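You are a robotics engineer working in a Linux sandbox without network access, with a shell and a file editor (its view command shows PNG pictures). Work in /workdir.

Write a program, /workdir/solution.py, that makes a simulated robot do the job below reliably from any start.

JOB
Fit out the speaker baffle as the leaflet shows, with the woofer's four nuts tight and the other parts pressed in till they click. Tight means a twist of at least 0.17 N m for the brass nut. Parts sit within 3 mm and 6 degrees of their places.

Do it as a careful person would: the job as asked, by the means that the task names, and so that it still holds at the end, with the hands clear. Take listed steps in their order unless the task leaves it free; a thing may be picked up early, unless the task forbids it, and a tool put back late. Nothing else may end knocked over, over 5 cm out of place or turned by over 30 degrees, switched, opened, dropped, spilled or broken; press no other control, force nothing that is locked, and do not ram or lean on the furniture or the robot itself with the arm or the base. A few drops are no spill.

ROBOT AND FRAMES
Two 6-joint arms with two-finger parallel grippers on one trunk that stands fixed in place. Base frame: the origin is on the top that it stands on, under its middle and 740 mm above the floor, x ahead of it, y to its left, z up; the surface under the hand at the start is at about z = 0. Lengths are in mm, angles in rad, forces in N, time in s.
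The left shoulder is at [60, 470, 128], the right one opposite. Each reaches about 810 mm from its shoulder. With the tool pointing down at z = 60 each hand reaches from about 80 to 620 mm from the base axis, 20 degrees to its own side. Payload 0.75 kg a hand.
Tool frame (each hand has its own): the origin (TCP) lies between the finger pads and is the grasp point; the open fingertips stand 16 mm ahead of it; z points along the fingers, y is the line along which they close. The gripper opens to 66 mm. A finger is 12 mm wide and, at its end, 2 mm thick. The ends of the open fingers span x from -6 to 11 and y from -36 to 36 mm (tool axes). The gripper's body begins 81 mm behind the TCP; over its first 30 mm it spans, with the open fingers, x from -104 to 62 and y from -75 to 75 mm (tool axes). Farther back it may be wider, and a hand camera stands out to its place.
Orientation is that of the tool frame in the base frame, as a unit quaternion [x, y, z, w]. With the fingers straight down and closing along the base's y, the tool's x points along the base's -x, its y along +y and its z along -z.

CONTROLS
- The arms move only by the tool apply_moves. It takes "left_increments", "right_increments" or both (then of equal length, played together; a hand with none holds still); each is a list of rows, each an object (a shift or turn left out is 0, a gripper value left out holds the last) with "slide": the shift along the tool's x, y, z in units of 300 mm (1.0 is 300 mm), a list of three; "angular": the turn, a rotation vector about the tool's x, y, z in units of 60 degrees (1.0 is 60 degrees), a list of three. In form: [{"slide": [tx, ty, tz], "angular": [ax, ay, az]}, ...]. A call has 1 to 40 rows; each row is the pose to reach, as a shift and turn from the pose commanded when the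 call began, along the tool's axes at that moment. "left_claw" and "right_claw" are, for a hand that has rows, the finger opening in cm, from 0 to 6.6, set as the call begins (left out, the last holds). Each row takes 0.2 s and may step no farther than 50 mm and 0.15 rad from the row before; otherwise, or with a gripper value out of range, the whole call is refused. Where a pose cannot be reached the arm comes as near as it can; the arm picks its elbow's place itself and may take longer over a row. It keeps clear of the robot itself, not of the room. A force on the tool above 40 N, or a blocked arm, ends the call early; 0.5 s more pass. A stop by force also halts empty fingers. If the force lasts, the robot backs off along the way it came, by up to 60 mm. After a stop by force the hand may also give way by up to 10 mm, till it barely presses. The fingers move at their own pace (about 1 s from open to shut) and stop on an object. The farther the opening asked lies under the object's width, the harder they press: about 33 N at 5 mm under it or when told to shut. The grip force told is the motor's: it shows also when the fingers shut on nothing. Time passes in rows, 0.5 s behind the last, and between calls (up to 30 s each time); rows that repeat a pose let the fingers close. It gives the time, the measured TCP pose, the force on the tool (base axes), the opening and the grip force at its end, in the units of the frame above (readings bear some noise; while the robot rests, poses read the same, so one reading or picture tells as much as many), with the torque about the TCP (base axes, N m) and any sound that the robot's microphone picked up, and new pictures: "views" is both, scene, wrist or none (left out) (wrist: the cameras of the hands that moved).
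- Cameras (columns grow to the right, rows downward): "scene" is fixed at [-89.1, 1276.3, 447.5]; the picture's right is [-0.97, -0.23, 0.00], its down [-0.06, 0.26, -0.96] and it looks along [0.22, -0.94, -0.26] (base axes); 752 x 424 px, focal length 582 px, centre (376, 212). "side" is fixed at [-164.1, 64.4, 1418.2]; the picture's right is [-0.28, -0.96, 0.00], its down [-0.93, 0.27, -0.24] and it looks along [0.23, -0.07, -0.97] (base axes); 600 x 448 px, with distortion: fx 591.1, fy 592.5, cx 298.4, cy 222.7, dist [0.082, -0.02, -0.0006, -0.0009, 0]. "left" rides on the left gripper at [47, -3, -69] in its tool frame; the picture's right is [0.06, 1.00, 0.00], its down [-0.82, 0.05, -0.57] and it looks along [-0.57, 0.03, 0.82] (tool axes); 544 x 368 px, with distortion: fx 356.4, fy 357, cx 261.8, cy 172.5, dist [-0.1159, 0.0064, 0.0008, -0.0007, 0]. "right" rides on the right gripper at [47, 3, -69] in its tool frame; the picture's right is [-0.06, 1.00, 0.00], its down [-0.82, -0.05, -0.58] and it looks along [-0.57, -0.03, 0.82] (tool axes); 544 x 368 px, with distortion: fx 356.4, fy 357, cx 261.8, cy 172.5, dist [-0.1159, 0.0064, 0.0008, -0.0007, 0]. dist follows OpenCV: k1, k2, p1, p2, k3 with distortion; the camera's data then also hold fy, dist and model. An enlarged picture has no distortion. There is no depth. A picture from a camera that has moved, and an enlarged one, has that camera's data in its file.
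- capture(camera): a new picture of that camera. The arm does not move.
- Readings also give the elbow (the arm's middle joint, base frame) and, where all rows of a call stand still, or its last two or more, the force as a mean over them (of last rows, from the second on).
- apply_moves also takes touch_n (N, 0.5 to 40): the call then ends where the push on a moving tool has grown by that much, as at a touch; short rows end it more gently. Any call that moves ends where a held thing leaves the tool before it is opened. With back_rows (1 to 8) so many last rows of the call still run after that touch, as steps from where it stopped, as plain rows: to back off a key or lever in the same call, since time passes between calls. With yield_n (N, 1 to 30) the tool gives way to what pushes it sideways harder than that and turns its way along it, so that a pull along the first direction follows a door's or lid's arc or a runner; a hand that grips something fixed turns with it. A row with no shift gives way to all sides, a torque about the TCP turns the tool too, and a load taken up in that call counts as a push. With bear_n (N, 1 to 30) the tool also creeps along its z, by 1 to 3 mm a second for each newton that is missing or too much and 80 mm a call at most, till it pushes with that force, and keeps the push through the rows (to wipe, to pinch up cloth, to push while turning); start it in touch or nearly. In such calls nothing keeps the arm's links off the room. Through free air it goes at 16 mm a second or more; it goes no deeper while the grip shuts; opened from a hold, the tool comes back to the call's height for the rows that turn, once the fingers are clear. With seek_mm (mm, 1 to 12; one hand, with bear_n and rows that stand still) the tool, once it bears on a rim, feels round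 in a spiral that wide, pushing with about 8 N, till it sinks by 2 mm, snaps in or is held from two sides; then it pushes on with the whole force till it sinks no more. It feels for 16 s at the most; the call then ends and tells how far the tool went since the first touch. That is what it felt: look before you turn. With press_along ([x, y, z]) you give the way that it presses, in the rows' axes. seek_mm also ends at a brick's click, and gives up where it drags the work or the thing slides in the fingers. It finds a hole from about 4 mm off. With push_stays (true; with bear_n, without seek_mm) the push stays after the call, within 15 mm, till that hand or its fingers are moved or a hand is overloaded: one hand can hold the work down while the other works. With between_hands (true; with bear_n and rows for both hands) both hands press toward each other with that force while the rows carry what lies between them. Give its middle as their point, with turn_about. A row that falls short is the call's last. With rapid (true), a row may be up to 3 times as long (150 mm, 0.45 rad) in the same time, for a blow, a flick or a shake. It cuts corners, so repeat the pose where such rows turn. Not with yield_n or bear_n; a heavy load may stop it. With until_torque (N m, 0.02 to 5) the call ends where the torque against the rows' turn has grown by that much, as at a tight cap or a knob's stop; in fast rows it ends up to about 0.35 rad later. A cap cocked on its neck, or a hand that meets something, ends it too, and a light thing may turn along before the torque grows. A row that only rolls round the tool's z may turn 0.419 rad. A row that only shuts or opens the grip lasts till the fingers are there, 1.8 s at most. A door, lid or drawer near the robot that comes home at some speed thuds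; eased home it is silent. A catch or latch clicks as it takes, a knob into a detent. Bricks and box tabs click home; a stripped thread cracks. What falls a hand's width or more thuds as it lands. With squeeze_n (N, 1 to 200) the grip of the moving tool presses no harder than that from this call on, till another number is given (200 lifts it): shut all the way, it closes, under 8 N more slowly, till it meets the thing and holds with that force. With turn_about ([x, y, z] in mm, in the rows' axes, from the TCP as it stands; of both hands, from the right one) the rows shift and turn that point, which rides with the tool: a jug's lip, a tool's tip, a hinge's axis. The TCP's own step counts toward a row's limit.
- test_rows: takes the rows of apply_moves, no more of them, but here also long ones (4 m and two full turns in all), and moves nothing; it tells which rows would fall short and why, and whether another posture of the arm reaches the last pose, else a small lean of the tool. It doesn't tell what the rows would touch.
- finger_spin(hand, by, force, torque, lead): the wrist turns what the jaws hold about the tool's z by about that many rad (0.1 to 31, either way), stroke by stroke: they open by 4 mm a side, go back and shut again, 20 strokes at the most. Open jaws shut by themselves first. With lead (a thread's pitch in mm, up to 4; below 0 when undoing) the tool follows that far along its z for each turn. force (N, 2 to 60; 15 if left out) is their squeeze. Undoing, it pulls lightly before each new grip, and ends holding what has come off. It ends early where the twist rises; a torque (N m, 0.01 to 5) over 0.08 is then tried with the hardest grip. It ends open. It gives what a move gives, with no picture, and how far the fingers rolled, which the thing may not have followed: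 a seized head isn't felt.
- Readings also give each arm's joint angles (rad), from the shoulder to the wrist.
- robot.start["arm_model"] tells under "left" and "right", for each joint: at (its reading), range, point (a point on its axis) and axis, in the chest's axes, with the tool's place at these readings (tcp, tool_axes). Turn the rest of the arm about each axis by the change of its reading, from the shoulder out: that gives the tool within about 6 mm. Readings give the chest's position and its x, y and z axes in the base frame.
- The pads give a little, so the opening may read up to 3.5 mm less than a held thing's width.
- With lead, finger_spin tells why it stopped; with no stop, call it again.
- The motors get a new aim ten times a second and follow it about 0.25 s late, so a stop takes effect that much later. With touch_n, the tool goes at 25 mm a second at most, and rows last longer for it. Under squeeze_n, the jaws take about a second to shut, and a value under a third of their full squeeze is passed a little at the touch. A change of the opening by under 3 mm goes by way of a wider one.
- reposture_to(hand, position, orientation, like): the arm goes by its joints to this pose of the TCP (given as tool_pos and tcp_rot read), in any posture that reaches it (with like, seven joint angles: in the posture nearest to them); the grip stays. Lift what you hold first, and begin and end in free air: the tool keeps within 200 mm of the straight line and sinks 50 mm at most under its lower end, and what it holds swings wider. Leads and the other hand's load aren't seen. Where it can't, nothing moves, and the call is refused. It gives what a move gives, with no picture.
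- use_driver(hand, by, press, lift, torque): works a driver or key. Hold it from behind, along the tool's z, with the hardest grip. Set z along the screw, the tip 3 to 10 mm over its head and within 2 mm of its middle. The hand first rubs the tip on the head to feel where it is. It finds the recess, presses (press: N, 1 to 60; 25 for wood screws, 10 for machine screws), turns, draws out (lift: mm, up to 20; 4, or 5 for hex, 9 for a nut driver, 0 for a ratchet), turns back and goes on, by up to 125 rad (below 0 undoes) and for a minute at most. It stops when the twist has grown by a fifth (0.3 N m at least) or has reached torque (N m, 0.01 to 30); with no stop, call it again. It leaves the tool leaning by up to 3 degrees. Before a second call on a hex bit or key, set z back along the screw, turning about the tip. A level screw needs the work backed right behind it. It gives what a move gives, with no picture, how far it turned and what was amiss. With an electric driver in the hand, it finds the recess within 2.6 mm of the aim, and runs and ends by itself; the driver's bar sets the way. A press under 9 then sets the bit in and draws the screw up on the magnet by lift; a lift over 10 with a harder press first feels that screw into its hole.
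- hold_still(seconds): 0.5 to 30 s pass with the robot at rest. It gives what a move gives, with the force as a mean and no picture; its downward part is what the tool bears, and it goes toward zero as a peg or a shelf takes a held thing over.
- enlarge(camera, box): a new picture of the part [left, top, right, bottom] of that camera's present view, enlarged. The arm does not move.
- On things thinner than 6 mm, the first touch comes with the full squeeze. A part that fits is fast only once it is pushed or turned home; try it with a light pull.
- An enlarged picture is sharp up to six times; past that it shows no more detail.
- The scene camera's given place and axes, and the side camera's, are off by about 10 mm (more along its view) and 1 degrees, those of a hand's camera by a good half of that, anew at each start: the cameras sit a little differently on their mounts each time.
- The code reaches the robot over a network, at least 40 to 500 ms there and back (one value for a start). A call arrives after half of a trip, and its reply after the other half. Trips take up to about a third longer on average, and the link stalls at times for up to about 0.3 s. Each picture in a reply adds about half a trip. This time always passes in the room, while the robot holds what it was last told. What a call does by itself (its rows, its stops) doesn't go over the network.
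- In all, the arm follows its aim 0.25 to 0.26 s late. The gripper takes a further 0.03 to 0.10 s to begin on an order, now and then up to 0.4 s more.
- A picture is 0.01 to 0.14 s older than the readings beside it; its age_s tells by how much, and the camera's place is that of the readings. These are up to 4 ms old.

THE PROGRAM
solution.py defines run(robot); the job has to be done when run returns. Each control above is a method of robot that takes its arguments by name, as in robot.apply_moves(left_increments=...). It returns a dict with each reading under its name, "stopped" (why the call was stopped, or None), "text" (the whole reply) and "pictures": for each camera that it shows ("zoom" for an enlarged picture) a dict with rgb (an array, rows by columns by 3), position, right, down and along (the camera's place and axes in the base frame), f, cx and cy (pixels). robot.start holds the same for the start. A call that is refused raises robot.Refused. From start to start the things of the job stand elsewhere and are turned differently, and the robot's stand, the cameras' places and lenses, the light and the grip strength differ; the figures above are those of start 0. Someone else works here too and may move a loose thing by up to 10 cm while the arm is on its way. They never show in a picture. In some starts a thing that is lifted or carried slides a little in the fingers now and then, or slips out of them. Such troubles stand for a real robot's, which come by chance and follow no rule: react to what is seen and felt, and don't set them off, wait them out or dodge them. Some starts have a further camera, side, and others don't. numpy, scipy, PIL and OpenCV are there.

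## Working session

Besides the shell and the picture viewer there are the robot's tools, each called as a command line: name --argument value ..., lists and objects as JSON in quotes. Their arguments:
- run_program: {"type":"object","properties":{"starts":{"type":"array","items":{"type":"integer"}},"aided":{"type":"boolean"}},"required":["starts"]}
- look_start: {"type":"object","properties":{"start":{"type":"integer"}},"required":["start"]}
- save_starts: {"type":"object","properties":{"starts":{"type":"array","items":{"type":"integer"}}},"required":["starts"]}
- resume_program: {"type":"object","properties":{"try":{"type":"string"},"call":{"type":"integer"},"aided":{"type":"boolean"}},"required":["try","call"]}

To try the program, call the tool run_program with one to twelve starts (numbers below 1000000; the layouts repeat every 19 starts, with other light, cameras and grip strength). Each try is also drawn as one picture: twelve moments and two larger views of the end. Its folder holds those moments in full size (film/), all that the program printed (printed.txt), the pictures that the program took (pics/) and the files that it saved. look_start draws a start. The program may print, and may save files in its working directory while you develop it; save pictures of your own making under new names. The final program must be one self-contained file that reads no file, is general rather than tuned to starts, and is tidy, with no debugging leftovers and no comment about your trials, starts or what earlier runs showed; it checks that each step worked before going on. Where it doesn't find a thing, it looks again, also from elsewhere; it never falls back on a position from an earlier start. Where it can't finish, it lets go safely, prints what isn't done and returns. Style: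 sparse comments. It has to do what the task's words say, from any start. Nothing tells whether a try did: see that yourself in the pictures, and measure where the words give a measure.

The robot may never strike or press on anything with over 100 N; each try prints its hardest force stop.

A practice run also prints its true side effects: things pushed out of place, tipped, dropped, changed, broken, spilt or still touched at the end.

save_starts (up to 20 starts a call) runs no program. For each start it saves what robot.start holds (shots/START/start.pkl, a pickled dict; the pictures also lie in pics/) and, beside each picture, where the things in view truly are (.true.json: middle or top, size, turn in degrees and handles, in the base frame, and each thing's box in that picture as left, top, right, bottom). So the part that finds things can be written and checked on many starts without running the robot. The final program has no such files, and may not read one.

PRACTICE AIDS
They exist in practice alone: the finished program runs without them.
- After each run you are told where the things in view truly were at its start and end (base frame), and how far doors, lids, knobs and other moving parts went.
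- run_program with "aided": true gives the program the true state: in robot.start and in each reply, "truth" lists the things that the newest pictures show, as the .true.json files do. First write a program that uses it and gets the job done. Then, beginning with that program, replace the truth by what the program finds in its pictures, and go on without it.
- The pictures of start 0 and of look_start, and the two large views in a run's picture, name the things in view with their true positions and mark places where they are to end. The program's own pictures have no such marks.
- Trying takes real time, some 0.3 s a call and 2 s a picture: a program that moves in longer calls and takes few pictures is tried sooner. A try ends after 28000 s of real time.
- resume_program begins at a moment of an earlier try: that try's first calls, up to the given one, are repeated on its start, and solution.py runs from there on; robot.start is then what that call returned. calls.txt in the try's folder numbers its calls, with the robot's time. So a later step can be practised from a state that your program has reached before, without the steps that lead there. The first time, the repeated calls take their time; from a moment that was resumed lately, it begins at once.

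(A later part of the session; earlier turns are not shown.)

```bash
cd /workdir && grep -av crept runs/029_start66/out.txt | cut -c1-230 | sed -n 1,110p
```

```text
sights ['l', 'l', 'l', 'l', 'l', 'r', 'r', 'r', 'r', 'r', 'r', 'r', 'r', 'r'] shots ['l', 'l', 'l', 'l', 'l', 'l', 'l', 'l', 'l', 'l', 'l', 'l', 'r', 'r', 'r', 'r', 'r', 'r', 'r', 'r', 'r', 'r', 'r', 'r', 'r', 'r', 'r', 'r', 'r', 
misfit 0.57 3.09
board [ 322.6 -223.6   -0. ] -90.92 0.61
leaflet [ 511.7 -262.7    2. ] -91.60 0.85
 candidates woofer [(1.04, [371.0, 41.0, 38.0], 0)]
 candidates crossover board [(1.08, [331.0, -444.0, 22.0], 1)]
 candidates large coil [(1.7, [330.0, -514.0, 21.0], 1)]
 candidates small coil [(1.39, [94.0, -614.0, 11.0], 0)]
 candidates tweeter [(0.91, [401.0, -520.0, 25.0], 0)]
 candidates brass nut [(1.38, [175.0, 187.0, 7.0], 0), (1.32, [273.0, 69.0, 19.0], 0), (1.12, [159.0, 92.0, 9.0], 0)]
 candidates large capacitor [(0.91, [227.0, -645.0, 18.0], 0), (0.61, [442.0, 157.0, 17.0], 91)]
 candidates resistor [(1.15, [282.0, -592.0, 16.0], 0), (0.7, [394.0, 168.0, 16.0], 90)]
 candidates small capacitor [(0.76, [283.0, -523.0, 23.0], 0)]
 candidates port tube [(0.68, [337.0, -595.0, 43.0], 0)]
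 candidates woofer [(0.97, [371.0, 41.0, 39.0], 0)]
 candidates crossover board [(1.16, [331.0, -444.0, 22.0], 0)]
 candidates large coil [(1.7, [330.0, -515.0, 20.0], 1)]
 candidates small coil [(1.44, [93.0, -614.0, 10.0], 1)]
 candidates tweeter [(0.91, [401.0, -520.0, 24.0], 1)]
 candidates brass nut [(1.43, [273.0, 69.0, 18.0], 0), (1.41, [160.0, 92.0, 8.0], 0), (1.39, [175.0, 187.0, 10.0], 0)]
 candidates large capacitor [(0.95, [227.0, -645.0, 19.0], 1)]
 candidates resistor [(1.23, [280.0, -592.0, 17.0], 1), (0.67, [412.0, 166.0, 14.0], 1), (0.66, [204.0, -165.0, 14.0], 0)]
 candidates small capacitor [(0.92, [281.0, -522.0, 22.0], 0)]
 candidates port tube [(0.81, [337.0, -596.0, 43.0], 0), (0.6, [179.0, -145.0, 23.0], 97)]
left [-0.1 -0.3 -0.3] [-1.2  0.  -0.8  1.1 -0.1 -2.6  0.  -0.1] [ 0.7  6.1 -1.3] [ 0.   0.2 -0.9]
right [0.1 0.3 0.7] [-1.2  0.  -0.4  1.   3.   3.3  0.1 -0.3] [-15.3   1.    7.7] [-0.  -0.6  0.2]
surveyed 314.90 missing ['brass nut'] ('off', [('crossover board', 12), ('large coil', 13), ('small coil', 14), ('tweeter', 13), ('large capacitor', 14), ('resistor', 14), ('small capacitor', 13), ('port tube', 14), ('baffle', 9),
 recognise woofer moved [0.1 0.7 2.7] foot [371.1  42.4  12.4] tilt 0.49 0.67 676
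  truth T[375, 45, 38] tilt 0 yaw -86 358.10
 recognise woofer moved [-0.1 -0.8 -2.2] foot [371.2  41.3  10.2] tilt 0.08 0.67 674
  truth T[375, 45, 38] tilt 0 yaw -86 369.00
woofer left relay 4.00 lean 24.00 to [122.   -8.4   0. ] tilt 0.00 t 369.00
 before grasp [ 0.8 -0.1  0.3  0.3  0.2  0.2] 0.67 366 T[375, 45, 38] tilt 0 yaw -86
 gripped 55.20 of 54.60 [ 0.4  0.7 -1.2] F[ 0.8 -1.1  0.5] Mz 0.01 w 55.2/25 t 381 
 in hand [-0.2 -0.1  0.   0.4 -0.1  0.3] [22.1 -0.1 52. ] 0.57 259 55.20
 set down [ 0.1 -3.4  1.8] F[ 0.7 -0.5 -2.9] Mz -0.08 w 55.2/25 t 390 
 recognise woofer moved [-0.9  0.1  1.9] foot [121.1 -11.4   3.7] tilt 0.38 0.65 708
  truth T[126, -11, 29] tilt 0 yaw -179 405.60
woofer right final 1.40 lean 0.00 to [-82.   0.  24.] tilt 0.00 t 405.60
 carrier [-0.2  0.4  0.1] yaw -92.27 z 9.13 tilt [0. 0.] 0.78 310 0.77 310
 before grasp [-0.7  1.2 -1.  -0.1  0.2  0.1] 0.78 295 T[126, -11, 29] tilt 0 yaw -179
 gripped 55.10 of 54.60 [-0.2 -0.1  0.5] F[-1.4 -0.4  4.9] Mz -0.07 w 55.1/25 t 421 
 in hand [-0.1  0.   0.1  0.  -0.4  0.1] [ 2.   0.  52.2] 0.69 147 55.10
 in hand [ 0. -0. -0.  0. -0.  0.] [ 2.   0.  52.2] 0.72 147 55.10
 carrier [0. 0. 0.] yaw -92.27 z 9.13 tilt [0. 0.] 0.00 0 0.00 0
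 hover [ 0.1  0.9 29.8] [-0.6  0.1  0.3] F[ 1.   0.8 -2.1] Mz -0.02 w 55.1/25 t 430 
 carrier [ 0.8  0.6 -1.3] yaw -92.44 z 9.72 tilt [2.6 1.2] 0.68 497 0.63 206
 review [-0.3  0.2 -0.1] tilt 3.09 0.72 287 T[389, -155, 60] tilt 3 yaw 179 T[386, -237, 29] tilt 3 yaw -91
DONE woofer clicks 0 451.40
 recognise brass nut moved [-0.7  0.7  0.2] foot [272.3  69.7   9.6] tilt 0.32 0.70 142
  truth T[276, 71, 18] tilt 0 yaw 119 456.70
brass nut right final 2.56 lean 12.00 to [-135.  -53.   31.] tilt 0.00 t 456.70
 before grasp [-0.1  0.6  0.2  0.2 -0.   0. ] 0.73 144 T[276, 71, 18] tilt 0 yaw 119
 gripped 20.60 of 21.60 [-0.2 -0.5  0.1] F[-2.  -7.4  0.2] Mz -0.01 w 20.6/25 t 464 
SETBACK the right hand was stopped 468.40 stopped in row 8 (right hand): the held thing left the tool;=
 DROPPED brass nut [308.9  -0.6  41.7]
 recognise brass nut moved [-20.2 -19.6  -0.1] foot [288.7 -20.2   9. ] tilt 0.00 0.01 101
  truth T[279, 60, 18] tilt 0 yaw 117 477.20
 candidates brass nut [(1.27, [218.0, 108.0, 19.0], 0), (1.15, [276.0, 59.0, 18.0], 0), (0.91, [294.0, -146.0, 38.0], 91)]
SETBACK the brass nut is not where it was 500.10 
 recognise brass nut moved [-0.3  0.4 -0.5] foot [275.3  59.    9.3] tilt 0.42 0.67 142
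  truth T[279, 60, 18] tilt 0 yaw 117 516.00
brass nut right final 2.50 lean 12.00 to [-135.  -53.   31.] tilt 0.00 t 516.00
 before grasp [ 0.3  0.4  0.2  0.2 -0.1 -0. ] 0.74 144 T[279, 60, 18] tilt 0 yaw 117
 gripped 20.60 of 21.60 [-0.8  0.7  2. ] F[-0.9 -2.6  4. ] Mz -0.02 w 20.6/25 t 525 
 in hand [ 0.4  0.1 -0.6 -0.4  0.7  0.1] [ 4.   0.1 19.2] 0.74 97 20.60
 carrier [ 0.2 -0.   0.4] yaw -92.02 z 10.12 tilt [2.9 1.3] 0.60 85 0.65 37
 in hand [-0.   0.   0.  -0.2 -0.   0. ] [ 4.   0.2 19.2] 0.72 98 20.60
 carrier [-0.1  0.2  0.6] yaw -91.77 z 10.96 tilt [3.1 1.5] 0.56 73 0.59 39
 hover [ 1.   0.3 24.6] [-0.8  0.3  0.1] F[-0.2  0.3  1. ] Mz 0.00 w 20.6/25 t 532 
 carrier [ 5.5  0.4 -4.7] yaw -93.48 z 5.25 tilt [0. 0.] 0.75 95 0.81 39
 review [-0.5 -3.4  0.3] tilt 1.05 0.59 142 T[337, -101, 49] tilt 3 yaw 90 T[386, -238, 29] tilt 3 yaw -91
 carrier [-0.3  0.6 -0.2] yaw -92.48 z 5.97 tilt [1.7 0.9] 0.60 72 0.76 28
 review [-0.5 -1.4  1. ] tilt 1.83 0.13 129 T[337, -101, 49] tilt 3 yaw 90 T[386, -238, 29] tilt 3 yaw -91
SETBACK the brass nut is not in its place 554.40 
 recognise brass nut moved [-4.3 -0.5  1.6] foot [ 332.  -102.9   37.7] tilt 0.36 0.63 142
  truth T[337, -101, 49] tilt 3 yaw 90 560.90
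brass nut right final 1.33 lean 0.00 to [-135.  -53.   31.] tilt 0.00 t 560.90
 before grasp [-0.5 -0.5  1.8 -0.1  0.1  0. ] 0.64 139 T[337, -101, 49] tilt 3 yaw 90
 gripped 20.30 of 21.60 [-0.  -0.5  0.7] F[ 0.3 -1.1  5.4] Mz -0.05 w 20.3/25 t 570 
 in hand [ 0.3  0.  -0.5  0.   2.3 -0. ] [ 2.7  0.  19.4] 0.74 86 20.30
 CARRIER LOST 0.31 105
SETBACK the baffle is not where it was 572.30 
 in hand [ 0.2  0.1 -0.2 -0.3  0.1  0. ] [ 2.9  0.1 19.2] 0.73 85 20.30
 set down [1.8 2.3 7.7] F[1.6 1.6 8.1] Mz -0.03 w 20.3/26 t 577 
 baffle again [-6.9 -2.8  3. ] 0.64 844 T[384, -238, 29] tilt 3 yaw -91
 recognise brass nut moved [ -8.4 -19.3  -9.7] foot [ 333.3 -120.6   47. ] tilt 96.81 0.47 214
  truth T[273, 4, 20] tilt 90 yaw 151 590.20
 candidates brass nut [(1.15, [268.0, 2.0, 21.0], 90), (0.8, [285.0, -149.0, 39.0], 89)]
SETBACK the brass nut is not where it was 614.80 
 recognise brass nut moved [ 1.  -1.7 -1.2] foot [264.9  -7.2  19.5] tilt 89.88 0.74 172
  truth T[273, 4, 20] tilt 90 yaw 151 623.20
brass nut left relay 5.88 lean 50.00 to [265.5 -42.7   9. ] tilt 0.00 t 623.20
 before grasp [-0.5 -0.4  0.4  0.2 -0.1 -0.2] 0.65 186 T[273, 4, 20] tilt 90 yaw 151
 gripped 20.50 of 21.60 [-0.5  0.6  0. ] F[-2.7  4.4  0.8] Mz -0.04 w 20.5/25 t 636 
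 in hand [ 0.4 -0.2  0.4  0.1 -1.2 -0.1] [12.2 -0.2 17.4] 0.70 137 20.30
 set down [ 0.2 -1.6  1.8] F[-1.6  4.   1.7] Mz 0.10 w 20.3/26 t 645 
 recognise brass nut moved [-2.5  2.2 -1.8] foot [263.2 -42.    9.1] tilt 0.26 0.70 143
  truth T[268, -41, 18] tilt 0 yaw 18 660.60
brass nut right final 1.53 lean 0.00 to [-135.  -53.   31.] tilt 0.00 t 660.60
 before grasp [-0.1  0.1  0.3  0.1 -0.1 -0. ] 0.55 138 T[268, -41, 18] tilt 0 yaw 18
 gripped 20.60 of 21.60 [0.1 0.1 0.8] F[0.6 0.8 9.5] Mz 0.05 w 20.6/25 t 668 
 in hand [ 0.5 -0.1 -0.3  0.5  1.  -0. ] [ 2.3 -0.1 19.7] 0.77 86 20.60
 carrier [1.2 1.4 0. ] yaw -91.07 z 7.59 tilt [3.5 0.7] 0.54 70 0.73 21
 in hand [-0.  -0.   0.1  0.2 -0.  -0. ] [ 2.3 -0.1 19.7] 0.72 86 20.60
 carrier [-0.3 -0.7  1.5] yaw -91.18 z 8.90 tilt [3.2 0.5] 0.61 45 0.80 14
 hover [ 0.7  1.2 24.5] [-0.1  0.3 -0.3] F[-4.1 -4.4 -1.4] Mz -0.03 w 20.6/25 t 675 
 carrier [ 4.8  0.5 -4.5] yaw -92.63 z 5.97 tilt [0. 0.] 0.71 107 0.80 40
 review [-0.4 -3.   0.3] tilt 1.09 0.67 139 T[333, -103, 49] tilt 3 yaw 3 T[384, -239, 29] tilt 3 yaw -91
 carrier [ 1.1  1.4 -0.8] yaw -91.84 z 5.91 tilt [1.8 0.9] 0.57 71 0.75 28
```

```bash
cd /workdir && grep -av crept runs/029_start66/out.txt | cut -c1-200 | sed -n 111,200p; ls runs/029_start66 | head -80 | tr '\n' ' '
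```

```text
 review [-0.2  0.5  0.5] tilt 2.15 0.13 140 T[333, -103, 49] tilt 3 yaw 3 T[384, -239, 29] tilt 3 yaw -91
SETBACK the brass nut is not in its place 697.70 
 recognise brass nut moved [-4.5 -0.2  1.8] foot [ 328.3 -104.3   38. ] tilt 0.30 0.63 142
  truth T[333, -103, 49] tilt 3 yaw 3 704.70
brass nut right final 1.31 lean 0.00 to [-135.  -53.   31.] tilt 0.00 t 704.70
 before grasp [-0.5 -0.5  1.6 -0.1  0.1  0. ] 0.66 139 T[333, -103, 49] tilt 3 yaw 3
 gripped 20.60 of 21.60 [-0.9 -0.6 -1.6] F[0.1 1.3 7.2] Mz -0.01 w 20.6/25 t 714 
 in hand [ 0.9 -0.  -0.3  0.1  3.3 -0. ] [ 4.2 -0.  22. ] 0.76 88 20.60
 carrier [ 0.8 -0.6 -1.7] yaw -92.33 z 3.47 tilt [0. 0.] 0.41 90 0.45 27
 in hand [-0.3 -0.   0.2 -0.  -0.6  0. ] [ 3.9 -0.  22.3] 0.73 88 20.60
 carrier [-0.3  0.3  1.7] yaw -92.58 z 5.20 tilt [0. 0.] 0.63 44 0.80 16
 hover [ 1.2  0.1 16.9] [ 0.  -0.   0.5] F[4.  6.5 0.1] Mz -0.03 w 20.6/25 t 719 
  sought [4.3 5.2 3.7] F[2.  1.5 1.5] Mz 0.00 w 20.5/25 t 735 the right tool went since the first touch: [2.5, 2.1, -7.2] | stopped in row 5 (right hand): it sank and bears again, or is held from two 
 carrier [-0.1 -0.6 -0.9] yaw -92.58 z 4.33 tilt [0. 0.] 0.62 83 0.62 34
 review [-0.2  0.2  3.1] tilt 0.12 0.13 101 T[349, -83, 42] tilt 95 yaw -29 T[384, -239, 29] tilt 3 yaw -90
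SETBACK the brass nut is not in its place 746.80 
 recognise brass nut moved [10.5 19.7 -1.5] foot [339.5 -93.   42.9] tilt 93.67 0.68 214
  truth T[349, -83, 42] tilt 95 yaw -29 753.60
 recognise brass nut moved [-0.5 -1.5  0.4] foot [338.9 -94.4  43.5] tilt 95.27 0.67 167
  truth T[349, -83, 42] tilt 95 yaw -29 768.30
brass nut left relay 5.83 lean 50.00 to [265.5 -42.7   9. ] tilt 0.00 t 768.30
 before grasp [-0.6 -1.4  0.6  0.1 -0.1 -1. ] 0.68 140 T[349, -83, 42] tilt 95 yaw -29
 gripped 20.40 of 21.60 [0.3 0.3 0.1] F[-4.1  4.8  1.3] Mz 0.03 w 20.4/25 t 783 
 in hand [ 1.  -0.2  0.5  0.1  4.2  0.1] [-4.7 -0.2 17.3] 0.70 90 20.40
 set down [-0.4 -0.6  0.3] F[-0.8  5.7  2.4] Mz 0.07 w 20.4/25 t 793 
 recognise brass nut moved [-2.9  1.9  0.3] foot [262.1 -41.3   9.5] tilt 0.17 0.75 142
  truth T[267, -41, 18] tilt 0 yaw -104 812.60
brass nut right final 1.49 lean 0.00 to [-135.  -53.   31.] tilt 0.00 t 812.60
 before grasp [-0.2 -0.2  0.1  0.1 -0.   0. ] 0.61 139 T[267, -41, 18] tilt 0 yaw -104
 gripped 20.50 of 21.60 [-0.8  0.3  0.6] F[-0.6  2.2  8.3] Mz -0.02 w 20.5/25 t 820 
 in hand [ 0.2 -0.1 -0.1  0.6  1.3 -0. ] [ 2.3 -0.1 20. ] 0.76 86 20.50
 carrier [-0.  -0.2  0.4] yaw -92.62 z 4.74 tilt [0. 0.] 0.43 85 0.43 28
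 in hand [ 0.1  0.1 -0.1 -0.2  0.2  0. ] [ 2.4 -0.  19.9] 0.74 86 20.50
 carrier [-0.8  0.6  0.9] yaw -92.50 z 5.62 tilt [0. 0.] 0.58 48 0.80 14
 hover [ 0.3  0.1 24.7] [-0.1 -0.  -0.4] F[1.5 1.7 2. ] Mz -0.03 w 20.5/25 t 827 
 carrier [-0.5 -0.9 -0. ] yaw -92.62 z 5.61 tilt [0. 0.] 0.72 118 0.82 41
 review [ 0.1 -0.   3.4] tilt 0.05 0.10 139 T[250, -45, 20] tilt 90 yaw -2 T[384, -239, 29] tilt 3 yaw -90
SETBACK the brass nut is not in its place 844.00 
 recognise brass nut moved [ -8.3 -19.8   0.7] foot [ 331.6 -125.7   47.4] tilt 101.31 0.53 221
  truth T[250, -45, 20] tilt 90 yaw -2 849.80
 candidates brass nut [(1.03, [244.0, -46.0, 20.0], 90), (0.86, [291.0, -174.0, 23.0], 90)]
SETBACK the brass nut is not where it was 875.10 
 recognise brass nut moved [ 0.7 -1.1 -0.1] foot [244.4 -55.9  20.2] tilt 89.95 0.70 174
  truth T[250, -45, 20] tilt 90 yaw -2 889.20
 recognise brass nut moved [ 0.3 -0.1 -0.8] foot [244.7 -56.   19.4] tilt 89.97 0.70 170
  truth T[250, -45, 20] tilt 90 yaw -2 901.70
brass nut left relay 6.04 lean 50.00 to [245.5 -42.4   9. ] tilt 0.00 t 901.70
 before grasp [ 0.3 -1.2  1.1  0.  -0.  -0.3] 0.76 143 T[250, -45, 20] tilt 90 yaw -2
 gripped 20.50 of 21.60 [0.2 0.4 0.2] F[-1.4  4.1  0.6] Mz 0.00 w 20.5/25 t 911 
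 in hand [ 0.3 -0.3  1.4  0.3  2.6  0.4] [-5.4 -0.3 18.1] 0.72 90 20.50
 set down [ 0.1 -0.1 -0.1] F[-1.   5.8  1.8] Mz 0.06 w 20.5/25 t 921 
 recognise brass nut moved [-3.1  2.3  0.9] foot [242.4 -40.1   9.8] tilt 0.27 0.73 143
  truth T[248, -40, 18] tilt 0 yaw -105 940.20
brass nut right final 1.45 lean 0.00 to [-135.  -53.   31.] tilt 0.00 t 940.20
 before grasp [-0.1 -0.4  0.2  0.1  0.   0. ] 0.68 139 T[248, -40, 18] tilt 0 yaw -105
 gripped 20.60 of 21.60 [0.5 0.  0.6] F[1.  0.7 5. ] Mz -0.03 w 20.6/25 t 948 
 in hand [ 0.2  0.2 -0.4  0.2  0.7 -0. ] [ 2.   0.2 19.7] 0.73 87 20.60
 carrier [ 0.3  0.9 -1.1] yaw -91.99 z 4.51 tilt [0. 0.] 0.37 104 0.31 40
 in hand [ 0.1  0.  -0.1 -0.1  0.2  0. ] [ 2.1  0.2 19.7] 0.73 87 20.60
 carrier [ 0.8  0.4 -0.1] yaw -92.27 z 4.43 tilt [0. 0.] 0.40 49 0.48 10
 hover [ 0.3 -1.2 26.1] [-0.2 -0.  -0.1] F[1.3 1.2 1.7] Mz 0.01 w 20.6/26 t 954 
 carrier [-0.7 -0.7  0. ] yaw -92.45 z 4.47 tilt [0. 0.] 0.65 89 0.73 31
 review [0.3 0.5 2.2] tilt 0.11 0.11 140 T[381, -23, 20] tilt 90 yaw 89 T[384, -239, 29] tilt 3 yaw -90
SETBACK the brass nut is not in its place 970.70 
 recognise brass nut moved [ -8.9 -19.4   1.5] foot [ 331.5 -124.8   47.2] tilt 101.78 0.53 221
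  truth T[381, -23, 20] tilt 90 yaw 89 977.40
 candidates brass nut [(1.15, [375.0, -27.0, 20.0], 90), (0.96, [291.0, -161.0, 23.0], 90), (0.8, [283.0, -104.0, 26.0], 91)]
SETBACK the brass nut is not where it was 1002.90 
 recognise brass nut moved [ 1.4  0.8 -0.4] foot [368.3 -25.8  19.6] tilt 89.59 0.61 213
  truth T[381, -23, 20] tilt 90 yaw 89 1016.40
brass nut right relay 7.05 lean 89.62 to [257.  -42.4  19.8] tilt 89.59 t 1016.40
 before grasp [-1.2  1.   0.2  0.   0.5 -0.5] 0.57 205 T[381, -23, 20] tilt 90 yaw 89
 gripped 16.80 of 17 [-0.5 -0.1  1.3] F[-2.7 -4.3  0.8] Mz 0.04 w 16.8/25 t 1026 
 in hand [ 0.1  0.3 -0.8 -0.5 -0.1  0.9] [2.8 8.8 9.7] 0.54 149 16.80
 set down [-0.5  0.5  2.7] F[1.6 1.7 2.1] Mz 0.06 w 16.8/25 t 1034 
 recognise brass nut moved [ 1.7 -4.2 -2.5] foot [258.3 -46.2  20.1] tilt 89.72 0.64 214
  truth T[271, -45, 20] tilt 90 yaw 89 1041.30
brass nut right relay 6.12 lean 50.00 to [265.5 -42.7   9. ] tilt 0.00 t 1041.30
 before grasp [-2.8 -0.7  1.2  0.   0.2  0.1] 0.76 150 T[271, -45, 20] tilt 90 yaw 89
 gripped 20.50 of 21.60 [0.6 0.5 1. ] F[4.3 6.2 9. ] Mz 0.08 w 20.5/25 t 1060 
 in hand [-0.1  0.1 -0.7  0.2 -0.2  0.2] [-6.1  0.1 15.4] 0.77 86 20.50
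 set down [ 0.9 -0.6  1.8] F[-2.5 -4.5 10. ] Mz -0.16 w 20.5/25 t 1070 
 recognise brass nut moved [-0.5 -0.2 -1.6] foot [265.9 -43.5   9.2] tilt 0.30 0.72 142
  truth T[271, -43, 18] tilt 0 yaw 167 1079.80
brass nut right final 1.53 lean 0.00 to [-135.  -53.   31.] tilt 0.00 t 1079.80
 before grasp [ 0.   0.2 -0.5  0.1 -0.   0. ] 0.54 139 T[271, -43, 18] tilt 0 yaw 167
 gripped 20.40 of 21.60 [ 0.2 -0.3  1.5] F[ 0.  -1.8  4.6] Mz -0.03 w 20.4/24 t 1088 
 in hand [ 0.5  0.2 -0.8 -0.   1.   0. ] [ 2.6  0.2 18.4] 0.73 85 20.40
 carrier [ 0.7 -0.6  0.7] yaw -92.54 z 5.13 tilt [0. 0.] 0.47 76 0.46 22
 in hand [-0.1  0.   1.3 -0.  -0.2  0. ] [ 2.5  0.2 19.7] 0.71 86 20.40
calls.txt film film.png log.pkl o_155_seewoofer.jpg o_158_seewoofer.jpg o_160_prewoofer.jpg o_174_seewoofer.jpg o_176_hoverwoofer.jpg o_178_prewoofer.jpg o_186_hoverwoofer.jpg o_208_hoverwoofer.jpg o_208_reviewwoofer.jpg o_210_seebrass_nut.jpg o_212_prebrass_nut.jpg o_221_seebrass_nut.jpg o_237_seebrass_nut.jpg o_239_prebrass_nut.jpg o_244_hoverbrass_nut.jpg o_246_hoverbrass_nut.jpg o_265_hoverbrass_nut.jpg o_265_reviewbrass_nut.jpg o_267_hoverbrass_nut.jpg o_267_reviewbrass_nut.jpg o_271_seebrass_nut.jpg o_273_prebrass_nut.jpg o_278_lostbrass_nut.jpg o_290_seebrass_nut.jpg o_303_seebrass_nut.jpg o_305_prebrass_nut.jpg o_316_seebrass_nut.jpg o_318_prebrass_nut.jpg o_323_hoverbrass_nut.jpg o_325_hoverbrass_nut.jpg o_345_hoverbrass_nut.jpg o_345_reviewbrass_nut.jpg o_347_hoverbrass_nut.jpg o_347_reviewbrass_nut.jpg o_351_seebrass_nut.jpg o_353_prebrass_nut.jpg o_358_hoverbrass_nut.jpg o_360_hoverbrass_nut.jpg o_383_hoverbrass_nut.jpg o_383_reviewbrass_nut.jpg o_387_seebrass_nut.jpg o_390_seebrass_nut.jpg o_392_prebrass_nut.jpg o_407_seebrass_nut.jpg o_409_prebrass_nut.jpg o_414_hoverbrass_nut.jpg o_416_hoverbrass_nut.jpg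 o_433_hoverbrass_nut.jpg o_433_reviewbrass_nut.jpg o_437_seebrass_nut.jpg o_451_seebrass_nut.jpg o_454_seebrass_nut.jpg o_456_prebrass_nut.jpg o_468_seebrass_nut.jpg o_470_prebrass_nut.jpg o_475_hoverbrass_nut.jpg o_477_hoverbrass_nut.jpg o_493_hoverbrass_nut.jpg o_493_reviewbrass_nut.jpg o_497_seebrass_nut.jpg o_511_seebrass_nut.jpg o_513_prebrass_nut.jpg o_523_seebrass_nut.jpg o_525_prebrass_nut.jpg o_540_seebrass_nut.jpg o_542_prebrass_nut.jpg o_547_hoverbrass_nut.jpg o_549_hoverbrass_nut.jpg o_565_hoverbrass_nut.jpg o_565_reviewbrass_nut.jpg out.txt pics printed.txt solution.py views.pkl 
```

```bash
cd /workdir && cat src/g_bench.py src/h_plan.py
```

```text
COMPASS = np.array([(math.cos(a), math.sin(a), 0) for a in np.arange(12) * math.pi / 6] + [(0, 0, 0)])


def attitudes(kind, fineness=5):
    """The orientations in which a part comes to rest."""
    step = min(15 * DEG, fineness / kind.size)
    for tilt in kind.rests:
        turns = [0] if tilt % 180 == 0 and not kind.period else np.arange(0, math.pi / 2 if kind is WOOFER else 2 * math.pi, step)
        yield from (spin(UP * turn) @ spin(EX * tilt * DEG) for turn in turns)


def resting(kind, R, x, y, ground):
    """The pose with that orientation whose middle lies over x, y."""
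    middle = R[:, 2] * kind.height / 2
    return Pose(R, (x - middle[0], y - middle[1], ground - (kind.shape.points @ R[2]).min()))


def untwisted(kind, pose):
    """The same pose of a round part, with its y axis level."""
    if kind.period:
        return pose
    return Pose(spin(UP * math.atan2(pose.axis[1], pose.axis[0])) @ spin(EY * pose.tilt), pose.p)


class Bench:
    """What is known of the things on the bench."""

    def __init__(self, arms):
        self.parts, self.board, self.baffle, self.leaflet = [], None, None, None
        self.fixtures, self.guards, self.tubs = Shape().rod(55, 0, 400, TRUNK), Shape(), Shape()
        for arm in arms:
            self.fixtures.rod(100, 0, 9, arm.linkage.shoulder[:2]).rod(65, 0, 170, arm.linkage.shoulder[:2])
            self.guards.rod(116, -50, 85, arm.linkage.shoulder[:2])
        for x in (-493, 493):
            self.tubs.block((92, 168), 0, 84, (x, 205)).block((80, 115), 84, 165, (x, 235))

    @property
    def things(self):
        return self.parts + [thing for thing in (self.baffle, self.board) if thing]

    @property
    def fitted(self):
        return [part for part in self.parts if part.seat]

    @property
    def assembly(self):
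        return BAFFLE.alone + [(part.kind.shape, part.seat) for part in self.fitted if part.kind is not NUT]

    def loose(self, kind):
        return [part for part in self.parts if part.kind is kind and not part.seat]

    def carrier(self, slot):
        return next(thing for thing in self.fitted + [self.baffle] if thing.kind is slot.carrier)

    def move_baffle(self, pose):
        self.baffle.pose = pose
        for part in self.fitted:
            part.pose = pose @ part.seat

    def overhang(self):
        """How far the baffle stands out over the board's edge."""
        return (np.abs(self.board.pose.inv() @ self.baffle.pose @ BAFFLE.shape.points)[:, :2] - BOARD.shape.blocks[0][3:5]).max()

    def rockings(self):
        """The poses that the baffle may take where it has a foot or two off the board."""
        level = flat(*self.baffle.pose.p[:2], BOARD_TOP, self.baffle.pose.yaw)
        ways = [way for way in COMPASS if self.ground(level.p + way * 100) < BOARD_TOP or self.ground(level.p + way * 165) < BOARD_TOP]
        return [level] + [level.nudged(np.r_[0, 0, -sunk, np.cross(UP, way) * 3 * DEG]) for way in ways for sunk in (0, 4)]

    def around(self, point, reach, skip=()):
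        return [thing for thing in self.things
                if thing not in skip and norm((thing.middle - point)[:2]) < thing.kind.radius + reach]

    def screens(self, point, skip):
        return [(thing.kind.shape, thing.pose) for thing in self.around(point, 200, [self.board, *skip])]

    def ground(self, points):
        """The height of the surface under each point."""
        plates, height = [(part, BOARD_TOP + PANEL) for part in self.fitted if part.kind in (WOOFER, CROSSOVER)], 0.0
        for thing, foot in [(self.board, 0), (self.baffle, BOARD_TOP)] + plates:
            box = thing.kind.shape.blocks[0]
            height = np.where((np.abs(thing.pose.inv() @ points)[..., :2] < box[3:5]).all(-1), foot + box[5], height)
        return height

    def lay_board(self, pose):
        """Until it is seen, the leaflet is taken to stand close behind the board."""
        self.board = Thing(BOARD, pose)
        self.leaflet = Thing(LEAFLET, pose @ Pose(spin(EX * -30 * DEG), (0, 150, 2)))

    def leeway(self, points):
        """Each point's gap from the walls, the tubs and the leaflet."""
        if not self.board:
            return np.min([570 - np.abs(points[:, 1]), 430 + 0.57 * points[:, 2] - points[:, 0], points[:, 2] - 150], axis=0)
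        local = self.board.pose.inv() @ points
        return np.min([750 - np.abs(local[:, 0]), self.tubs.distance(local),
                       LEAFLET.shape.distance(self.leaflet.pose.inv() @ points) - 3], axis=0)

    def room(self, points, skip=None):
        """The least gap between these points and anything else."""
        gaps = [points[:, 2].min(), self.fixtures.distance(points).min(), self.leeway(points).min()]
        for thing in self.around(points[0], 170, [skip]):
            gaps.append(thing.kind.shape.distance(thing.pose.inv() @ points).min())
        return min(gaps)

    def pinch(self, tool):
        """How far the gripper reaches into the space that the robot keeps free around its bases."""
        return -self.guards.distance(tool @ gripper_points(OPEN)).min()

    def clearance(self, arm, tool, opening=OPEN, skip=None):
        """The room that the hand has in that pose; below zero where it cannot be there."""
        if not arm.reaches(tool) or self.leeway(arm.linkage.links(arm.solve(tool))[0][None])[0] < 10:
            return -1
        return self.room(tool @ gripper_points(min(opening, OPEN)), skip)

    def holds(self, points):
        """At which of these places a part may lie."""
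        points = points * (1, 1, 0) + UP * 12
        x, y, _ = (self.board.pose.inv() @ points).T
        return (np.abs(x) < 600) & (y < 290) & (points[:, 0] > -40) & (self.leeway(points) > 4) & (self.fixtures.distance(points) > 8)

    def area(self, cell):
        grid = self.board.pose @ np.array(list(itertools.product(np.arange(-560, 561, cell), np.arange(-360, 241, cell), [12.0])))
        return grid[self.holds(grid)]

    def spots(self, thing, arm):
        """Free, flat places within the arm's reach where a part can be set down."""
        size = thing.kind.size
        spots = self.area(20 if size < 40 else 12)
        heights, span = self.ground(spots[:, None] + COMPASS * min(size + 12, 38)), arm.span(spots)
        spots[:, 2] = heights.max(1)
        spots = spots[(np.ptp(heights, axis=1) == 0) & (spots[:, 2] <= BOARD_TOP) & (spots[:, 0] > 90) & (span > 220) & (span < 575)]
        return [spot for spot in spots if self.room(spot + COMPASS * min(size + 25, 60) + UP * 12, thing) > 2]

    def takes(self, thing, pose):
        """Whether a part set down in that pose has room all round."""
        low, high = Thing(thing.kind, pose).bounds(0)[[0, -1]]
        xs, ys = (np.linspace(a, b, math.ceil((b - a) / 20) + 1) for a, b in zip(low[:2], high[:2]))
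        return self.room(np.array(list(itertools.product(xs, ys, [low[2] + 12]))), thing) > 8


Pick = namedtuple('Pick', 'cost arm grasp width opening lean')
Plan = namedtuple('Plan', 'cost arm grasp width opening goal final')


def cheapest(plans):
    return min((plan for plan in plans if plan.cost < math.inf), key=lambda plan: plan.cost, default=None)


def toppled(grasp, lean):
    """The orientation of a part laid on its side so that this grasp comes from above."""
    return spin(grasp.R[:, 1] * -np.sign(lean) * math.pi / 2)


class Planner:
    """Chooses the arm and grasp for a part, and whether it goes straight to its slot or is first set down."""

    LEANS = (0, -12, 12, -24, 24, -40, 40, -50, 50, -65, 65, -90, 90, -128, 128, -140, 140, 180)

    def __init__(self, bench, arms):
        self.bench, self.arms, self.failed = bench, arms, []

    def effort(self, arm, tool, opening, skip):
        """How awkward that pose of the tool is."""
        if tool.axis[2] > -0.45 or (room := self.bench.clearance(arm, tool, opening, skip)) < 0.5:
            return math.inf
        pinch, overload = self.bench.pinch(tool), arm.overload(tool, skip)
        if pinch > 25 or overload > 20 or self.bench.clearance(arm, tool.shifted(UP * 15 - tool.axis * 35), opening, skip) < 0.5:
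            return math.inf
        q, leeway = arm.solve(tool), self.bench.leeway(tool @ gripper_points(min(opening, OPEN))).min()
        repeats = sum(norm(tool.minus(other) * (1, 1, 1, 60, 60, 60)) < 25 for other in self.failed)
        return (3 / min(room, 8) + np.interp(pinch, (-7, 3, 25), (0, 4, 6)) + np.interp(overload, (-45, 0, 20), (0, 2.2, 7))
                + max(20 - leeway, 0) / 15 + 1.5 * repeats + 0.2 * abs(q[5]) + 0.3 * abs(q[3]) + 0.45 / (q[2] - arm.linkage.crank) ** 2)

    def lifted(self, part, grasp, width):
        """The grasp, raised till the open fingertips clear what the part lies on."""
        lowest = min((part.pose @ grasp @ finger_points(width + 14, side, [0]))[:, 2].min() for side in (-1, 1))
        return grasp.shifted(part.pose.R[2] * max(0, part.bounds(0)[:, 2].min() + 2 - lowest))

    def grasp(self, part, turn, width, lean):
        """The tool's pose in the part's frame."""
        kind, R = part.kind, aim(turn * DEG, lean * DEG)
        if abs(lean) <= 24:
            bite = min(kind.height - kind.tips - abs(lean) * 0.1, 24) / 2
            return Pose(R, UP * (kind.tips + abs(lean) * 0.1 + bite) - R @ vec(2, 0, TIP - bite))
        middle = UP * (kind.height * 1.2 + kind.tips) / 2.2
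        grasp = Pose(R, middle - R @ vec(3, 0, TIP - min(kind.height * 0.35, 9)))
        return self.lifted(part, self.lifted(Thing(kind, Pose(toppled(grasp, lean))), grasp, width), width)

    def grasps(self, part):
        """Grasps, each with the jaws' width and its lean: across the part's axis, by its ends if it lies on its side,
        and by the crossover board's large socket, which serves only to move that board."""
        kind, axis = part.kind, part.pose.axis
        for (turn, width), lean in itertools.product(kind.grips, self.LEANS):
            slope = abs(part.pose.R[2] @ aim(turn * DEG)[:, 1])
            if slope < (0.55 if abs(lean) <= 24 else 0.3) and (width != 12 or abs(lean) <= 12):
                yield self.grasp(part, turn, width, lean), width, lean
        if abs(axis[2]) < 0.3 and kind.height < 45:
            for side, lean in itertools.product((-1, 1), (0, -20, 20)):
                R = aim(math.atan2(axis[1], axis[0]) + side * math.pi / 2, lean * DEG)
                grasp = part.pose.inv() @ Pose(R, part.middle - R @ vec(3, 0, TIP - 4))
                yield self.lifted(part, grasp, kind.height), kind.height, 90
        if kind is CROSSOVER:
            for R in (aim(-math.pi / 2), aim(math.pi / 2)):
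                yield Pose(R, vec(0, -19, PLATE + 1.5) - R @ vec(4, 0, TIP)), 28.2, 30

    def picks(self, part):
        """The best pick of each family that leads to the same choice of placings."""
        picks, best = [], {}
        for (grasp, width, lean), arm in itertools.product(self.grasps(part), self.arms):
            shifts = (0, -10, 10) if part.kind is RESISTOR and width < 40 else (0,)
            for shift, gap in itertools.product(shifts, (14, 7)):
                tool = part.pose @ grasp.shifted(EX * shift)
                effort = self.effort(arm, tool, width + gap, part)
                cost = (effort + min(abs(lean), 36) / 15 + abs(tool.R[2, 1]) * (1 if abs(lean) <= 24 else 4)
                        + (width == 40) + 1.5 * (gap < 14) + 0.15 * abs(shift))
                picks.append(Pick(cost, arm, grasp.shifted(EX * shift), width, width + gap, lean))
                if effort < 2 or not arm.reaches(tool):
                    break
        for pick in sorted(picks, key=lambda pick: pick.cost):
            tool, turn = part.pose @ pick.grasp, math.atan2(pick.grasp.R[1, 1], pick.grasp.R[0, 1]) + 0.01
            family = pick.arm, pick.lean, pick.width, round(turn % part.kind.period / DEG) if part.kind.period else 0
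            if pick.cost < math.inf and family not in best and (self.bench.pinch(tool) < -15 or pick.arm.admits(tool)):
                best[family] = pick
        return list(best.values())

    def placing(self, pick, part, goals, frame=None):
        """The best of these goals for a part held so; they are final if they are given in a carrier's frame."""
        efforts = [self.effort(pick.arm, (frame or Pose()) @ goal @ pick.grasp, pick.width + 10, part) for goal in goals]
        return Plan(pick.cost + min(efforts), *pick[1:5], goals[np.argmin(efforts)], frame is not None)

    def fitting(self, pick, part, slot):
        turns = np.arange(0, 2 * math.pi - 0.01, part.kind.period or 15 * DEG)
        return self.placing(pick, part, [slot.place @ flat(0, 0, 0, turn) for turn in turns], self.bench.carrier(slot).pose)

    def direct(self, part, slot, picks):
        plans = [self.fitting(pick, part, slot) for pick in picks if abs(pick.lean) <= (12 if part.kind is NUT else 24)]
        return cheapest(plans)

    def plan(self, part, slot):
        picks = self.picks(part)
        direct = self.direct(part, slot, picks)
        if direct and direct.cost < 4.5:
            return direct
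        ease = {arm: min(self.fitting(Pick(abs(lean) / 15, arm, self.grasp(part, turn, width, lean), width, OPEN, lean), part, slot).cost
                         for turn, width in part.kind.grips[:2] for lean in ((0,) if part.kind is NUT else (0, -12, 12)))
                for arm in self.arms}
        finisher = min(ease, key=ease.get)
        relay = self.relay(part, picks, finisher, self.bench.carrier(slot).pose @ slot.place.p)
        if direct and (not relay or direct.cost < relay.cost + ease[finisher] + 2 * part.moves):
            return direct
        if not relay:
            raise Setback('there is no way to grasp the %s' % part.kind.name)
        return relay

    def relay(self, part, picks, finisher, target):
        """Stands the part up, or else lays it down, within reach of the arm that is to fit it."""
        kind, plans = part.kind, []
        spots = sorted(self.bench.spots(part, finisher), key=lambda spot: norm(spot - part.middle) + 0.7 * norm(spot - target)
                       + 2 * max(0, spot[0] - target[0] + 60) + 3 * max(0, finisher.span(spot) - 480))
        for standing in (True, False):
            if any(plan.cost < 7 for plan in plans):
                break
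            for pick in [pick for pick in picks if (abs(pick.lean) <= 50) == standing][:4]:
                tipped = np.eye(3) if standing else part.pose.R if abs(pick.grasp.R[2, 1]) > 0.9 else toppled(pick.grasp, pick.lean)
                near = [spot for spot in spots if 200 < pick.arm.span(spot) < 560][:120]
                for rank, spot in enumerate(near[::len(near) // 15 + 1]):
                    goals = [resting(kind, spin(UP * yaw) @ tipped, *spot) for yaw in np.arange(12) * 30 * DEG]
                    goals = [goal for goal in goals if self.bench.takes(part, goal) and (standing or self.raisable(pick.arm, part, goal))]
                    if goals:
                        plan = self.placing(pick, part, goals)
                        plans.append(plan._replace(cost=plan.cost + 0.1 * rank + 2.5 * (1 + part.moves) * (not standing)))
                        if plan.cost < pick.cost + 1.4:
                            break
        return cheapest(plans)

    def raisable(self, arm, part, pose):
        """Whether a part laid down like this can be stood up from there."""
        laid = Thing(part.kind, untwisted(part.kind, pose))
        tools = [(laid.pose @ self.grasp(laid, turn, width, -50), width) for turn, width in part.kind.grips]
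        return any(abs(tool.R[2, 1]) < 0.12 and self.effort(arm, tool, width + 14, part) < 3.5 for tool, width in tools)

    def touch(self, part, point, opening):
        """The arm and the upright pose that best bring the fingertips to a point of a fitted part."""
        turns = [turn * DEG for turn, width in part.kind.grips if width == part.kind.grips[0][1]]
        tools = [part.pose @ Pose(aim(turn), point - aim(turn) @ vec(4, 0, TIP)) for turn in turns]
        choices = [(self.effort(arm, tool, opening, part), arm, tool) for arm in self.arms for tool in tools]
        cost, arm, tool = min(choices, key=lambda choice: choice[0])
        if cost == math.inf:
            raise Setback('the %s is out of reach' % part.kind.name)
        return arm, tool
```

```bash
cd /workdir && python3 - <<'E'
import cv2, numpy as np
d='runs/029_start66/'
fs=['o_246_hoverbrass_nut.jpg','o_265_hoverbrass_nut.jpg','o_265_reviewbrass_nut.jpg','o_267_hoverbrass_nut.jpg','o_267_reviewbrass_nut.jpg','o_416_hoverbrass_nut.jpg']
ims=[cv2.resize(cv2.imread(d+f),(640,433)) for f in fs]
cv2.imwrite('tmp/v.png',np.vstack([np.hstack(ims[:3]),np.hstack(ims[3:])]))
E
cat src/d_view.py
```

```text
class View:
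    """A picture with its lens, its camera's pose and the pixels that the fingers cover."""

    def __init__(self, picture, pose):
        self.rgb, self.pose = picture['rgb'], pose
        self.f = vec(picture['f'], picture.get('fy', picture['f']))
        self.centre = vec(picture['cx'], picture['cy']) - 0.5
        self.dist = np.array(picture.get('dist', np.zeros(5)), float)
        self.size = vec(*self.rgb.shape[1::-1])
        self.blind = np.zeros(self.rgb.shape[:2], np.uint8)

    @property
    @functools.lru_cache(4)
    def tone(self):
        return np.sqrt(self.rgb.astype(np.float32) + 4) * 16

    def lens(self, local):
        xy = local[..., :2] / np.maximum(local[..., 2:], 1.0)
        x, y = xy[..., 0], xy[..., 1]
        r2 = np.minimum(x * x + y * y, 2.0)
        k1, k2, p1, p2, _ = self.dist
        gain = 1 + k1 * r2 + k2 * r2 * r2
        bent = [x * gain + 2 * p1 * x * y + p2 * (r2 + 2 * x * x), y * gain + 2 * p2 * x * y + p1 * (r2 + 2 * y * y)]
        return np.stack(bent, -1) * self.f + self.centre

    def pixels(self, points):
        return self.lens((points - self.pose.p) @ self.pose.R)

    def rays(self, pixels):
        xy = (np.reshape(pixels, (-1, 1, 2)) - self.centre) / self.f
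        xy = cv2.undistortPoints(xy, np.eye(3), self.dist)[:, 0]
        return np.c_[xy, np.ones(len(xy))] @ self.pose.R.T

    def ground(self, pixels, z):
        rays = self.rays(pixels)
        return self.pose.p + rays * ((z - self.pose.p[2]) / np.minimum(rays[:, 2:], -0.05))

    def grain(self, point):
        """Millimetres a pixel at that point."""
        return (point - self.pose.p) @ self.pose.axis / self.f[0]

    def cover(self, points):
        hull = cv2.convexHull(np.clip(self.pixels(points), -2e4, 2e4).round().astype(np.int32))
        cv2.fillConvexPoly(self.blind, hull, 1)

    def sees(self, pixels, margin=2):
        inside = ((pixels > margin) & (pixels < self.size - 1 - margin)).all(-1)
        i = np.where(inside[..., None], pixels, 0).round().astype(int)
        return inside & (self.blind[i[..., 1], i[..., 0]] == 0)

    def sample(self, image, pixels):
        pixels = pixels.astype(np.float32)
        return cv2.remap(image, pixels[..., 0], pixels[..., 1], cv2.INTER_LINEAR, borderMode=cv2.BORDER_REPLICATE)

    def colours(self, points):
        """The logarithms of red, green and blue at those of the points that are in view."""
        pixels = self.pixels(points)
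        x, y = pixels[self.sees(pixels)].round().astype(int).T
        return np.log(self.rgb[y, x] + 8.0)

    def discoloured(self, kind, pose):
        """Whether a part of a bright colour fails to show that colour there."""
        colours = self.colours(pose @ (0.85 * kind.shape.points + UP * 0.075 * kind.height))
        return kind.tint in (BRASS, COPPER) and len(colours) > 0 and np.percentile(colours @ kind.tint, 80) < 0.45

    def edges(self, pieces, pose, others=()):
        """The visible edge points of rigidly joined pieces, their pixels and their directions there."""
        placed = [(shape, pose @ place) for shape, place in pieces]
        all_points, all_tangents = [], []
        for shape, place in placed:
            points, tangents = shape.outline(place.inv() @ self.pose.p)
            points, tangents = place @ points, tangents @ place.R.T
            seen = self.sees(self.pixels(points))
            for other, at in placed + list(others):
                if other is not shape or at is not place:
                    back = at.inv()
                    seen &= ~other.hides(back @ points, back @ self.pose.p, 0.7)
            all_points.append(points[seen])
            all_tangents.append(tangents[seen])
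        points = np.vstack(all_points)
        pixels = self.pixels(points)
        along = self.pixels(points + 0.01 * np.vstack(all_tangents)) - pixels
        return points, pixels, along / (np.linalg.norm(along, axis=1, keepdims=True) + 1e-12)

    def steps(self, pixels, along, span):
        """Offsets and strengths of the picture's edges across each model edge."""
        across = along[:, ::-1] * (1, -1)
        offsets = np.arange(-span - 2, span + 3)
        line = pixels[:, None] + offsets[:, None] * across[:, None]
        tones = [self.sample(self.tone, line + k * along[:, None]) for k in (-1.5, 0, 1.5)]
        tone = sum(tones) / 3
        step = np.linalg.norm(tone[:, 2:] - tone[:, :-2], axis=2) / 3.46
        askew = (np.linalg.norm(tones[2] - tones[0], axis=2)[:, 2:-2] / 5.2) ** 2
        a, b, c = step[:, :-2], step[:, 1:-1], step[:, 2:]
        peak = (b >= a) & (b > c) & self.sees(line[:, 2:-2], 1)
        where = offsets[2:-2] + 0.5 * (a - c) / np.minimum(a - 2 * b + c, -1e-6) * peak
        return across, where, peak * sum(b ** 2 / (b ** 2 + 3 * askew + soft ** 2) for soft in (2, 6)) / 2

    def fit(self, pieces, pose, spans, trust, others=(), prior=None):
        """Pulls a model's edges onto the picture's; trust is the information matrix of the prior pose."""
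        prior = prior or pose
        for span in spans:
            points, pixels, along = self.edges(pieces, pose, others)
            if len(points) < 8:
                return Fit(pose, 0.0, 0, np.zeros((6, 6)))
            across, where, power = self.steps(pixels, along, span)
            pull = np.stack([((self.pixels(points + 0.01 * e) - pixels) * across).sum(1) / 0.01 for e in np.eye(3)], 1)
            J = np.hstack([pull, np.cross(points - pose.p, pull)])
            step, off = np.zeros(6), pose.minus(prior)
            for sigma in np.geomspace(span / 2, max(span / 6, 0.6), 5):
                miss = where - (J @ step)[:, None]
                near = power * np.exp(-0.5 * (miss / sigma) ** 2)
                total = near.sum(1)
                weight = total / (total + 0.2) / (sigma ** 2 + 1)
                info = J.T @ (J * weight[:, None])
                error = (near * miss).sum(1) / (total + 1e-9)
                step += np.linalg.solve(info + trust, J.T @ (weight * error) - trust @ (off + step))
            pose = pose.nudged(step)
        hits = (power * np.exp(-0.5 * ((where - (J @ step)[:, None]) / (span / 3)) ** 2)).max(1)
        return Fit(pose, hits.mean(), len(points), info)

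    def plan(self, image, centre, half, cell):
        """The image as it lies on the level plane through centre, in cells, and which of them are in view."""
        steps = np.arange(-half, half + 1) * cell
        pixels = self.pixels(centre + np.stack(np.broadcast_arrays(steps, steps[:, None], 0), -1))
        blur = 0.4 * cell * self.f[0] / max(norm(centre - self.pose.p), 100)
        return self.sample(cv2.GaussianBlur(image, (0, 0), min(blur, 2.5)), pixels), self.sees(pixels)

    def ridges(self, centre, half, cell):
        """The doubled directions of the edges on that plane, and where it is in view."""
        tone, seen = self.plan(self.tone, centre, half, cell)
        seen = cv2.erode(seen.astype(np.uint8), np.ones((3, 3)))
        gx, gy = cv2.Sobel(tone, -1, 1, 0) / 8, cv2.Sobel(tone, -1, 0, 1) / 8
        scale = seen / ((gx * gx + gy * gy).sum(2) + 25)
        maps = np.dstack([(gy * gy - gx * gx).sum(2) * scale, -2 * (gx * gy).sum(2) * scale, seen])
        return cv2.GaussianBlur(maps.astype(np.float32), (0, 0), 0.8)


def cast(points, eye, centre):
    """Where points appear on the level plane through centre, from there."""
    rays = points - eye
    return (eye - centre + rays * (centre[2] - eye[2]) / np.minimum(rays[:, 2:], -20))[:, :2]


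def stencil_of(shape, pose, eye, centre, half, cell):
    """The counterpart of a view's ridges for a model."""
    points, tangents = shape.outline(pose.inv() @ eye)
    a, b = cast(pose @ points, eye, centre), cast(pose @ (points + 0.01 * tangents), eye, centre)
    turn = 2 * np.arctan2(*(b - a).T[::-1])
    x, y = np.clip(np.round(a / cell).astype(int) + half, 0, 2 * half).T
    stencil = np.zeros((2 * half + 1, 2 * half + 1, 3), np.float32)
    np.add.at(stencil, (y, x), np.c_[np.cos(turn), np.sin(turn), np.full(len(turn), -0.15)])
    return stencil


def slide(views, kind, poses, centre, reach, cell):
    """Shifts each pose over the bench, by up to reach, to where its edges fit the views best; the best first."""
    half, w = math.ceil((kind.radius + 0.7 * kind.height) / cell), round(reach / cell)
    maps = [view.ridges(centre, half + w, cell) for view in views]
    shape = kind.shape if cell < 1 else kind.rough
    play = np.ones((3, 3) if len(views) > 1 else (1, 1))
    found = []
    for pose in poses:
        score = sum(cv2.dilate(cv2.matchTemplate(ridges, stencil_of(shape, pose, view.pose.p, centre, half, cell), cv2.TM_CCORR), play)
                    for view, ridges in zip(views, maps))
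        _, best, _, (x, y) = cv2.minMaxLoc(score)
        found.append((best, pose.shifted(vec(x - w, y - w, 0) * cell)))
    return [pose for _, pose in sorted(found, key=lambda f: -f[0])]


Fit = namedtuple('Fit', 'pose share count info')


def merit(fit, par=0.33):
    return (fit.share - par) * fit.count


def trust_of(shift, turn, axes=np.eye(3)):
    """An information matrix from the spreads of shift (mm) and turn (degrees) along these axes."""
    root = np.kron(np.eye(2), axes) / np.r_[np.broadcast_to(shift, 3), np.broadcast_to(turn, 3) * DEG]
    return root @ root.T


def consensus(pose, fits, trust):
    """The pose that agrees best with several fits."""
    pull = sum(fit.info @ fit.pose.minus(pose) for fit in fits)
    return pose.nudged(np.linalg.solve(sum(fit.info for fit in fits) + trust, pull))
```

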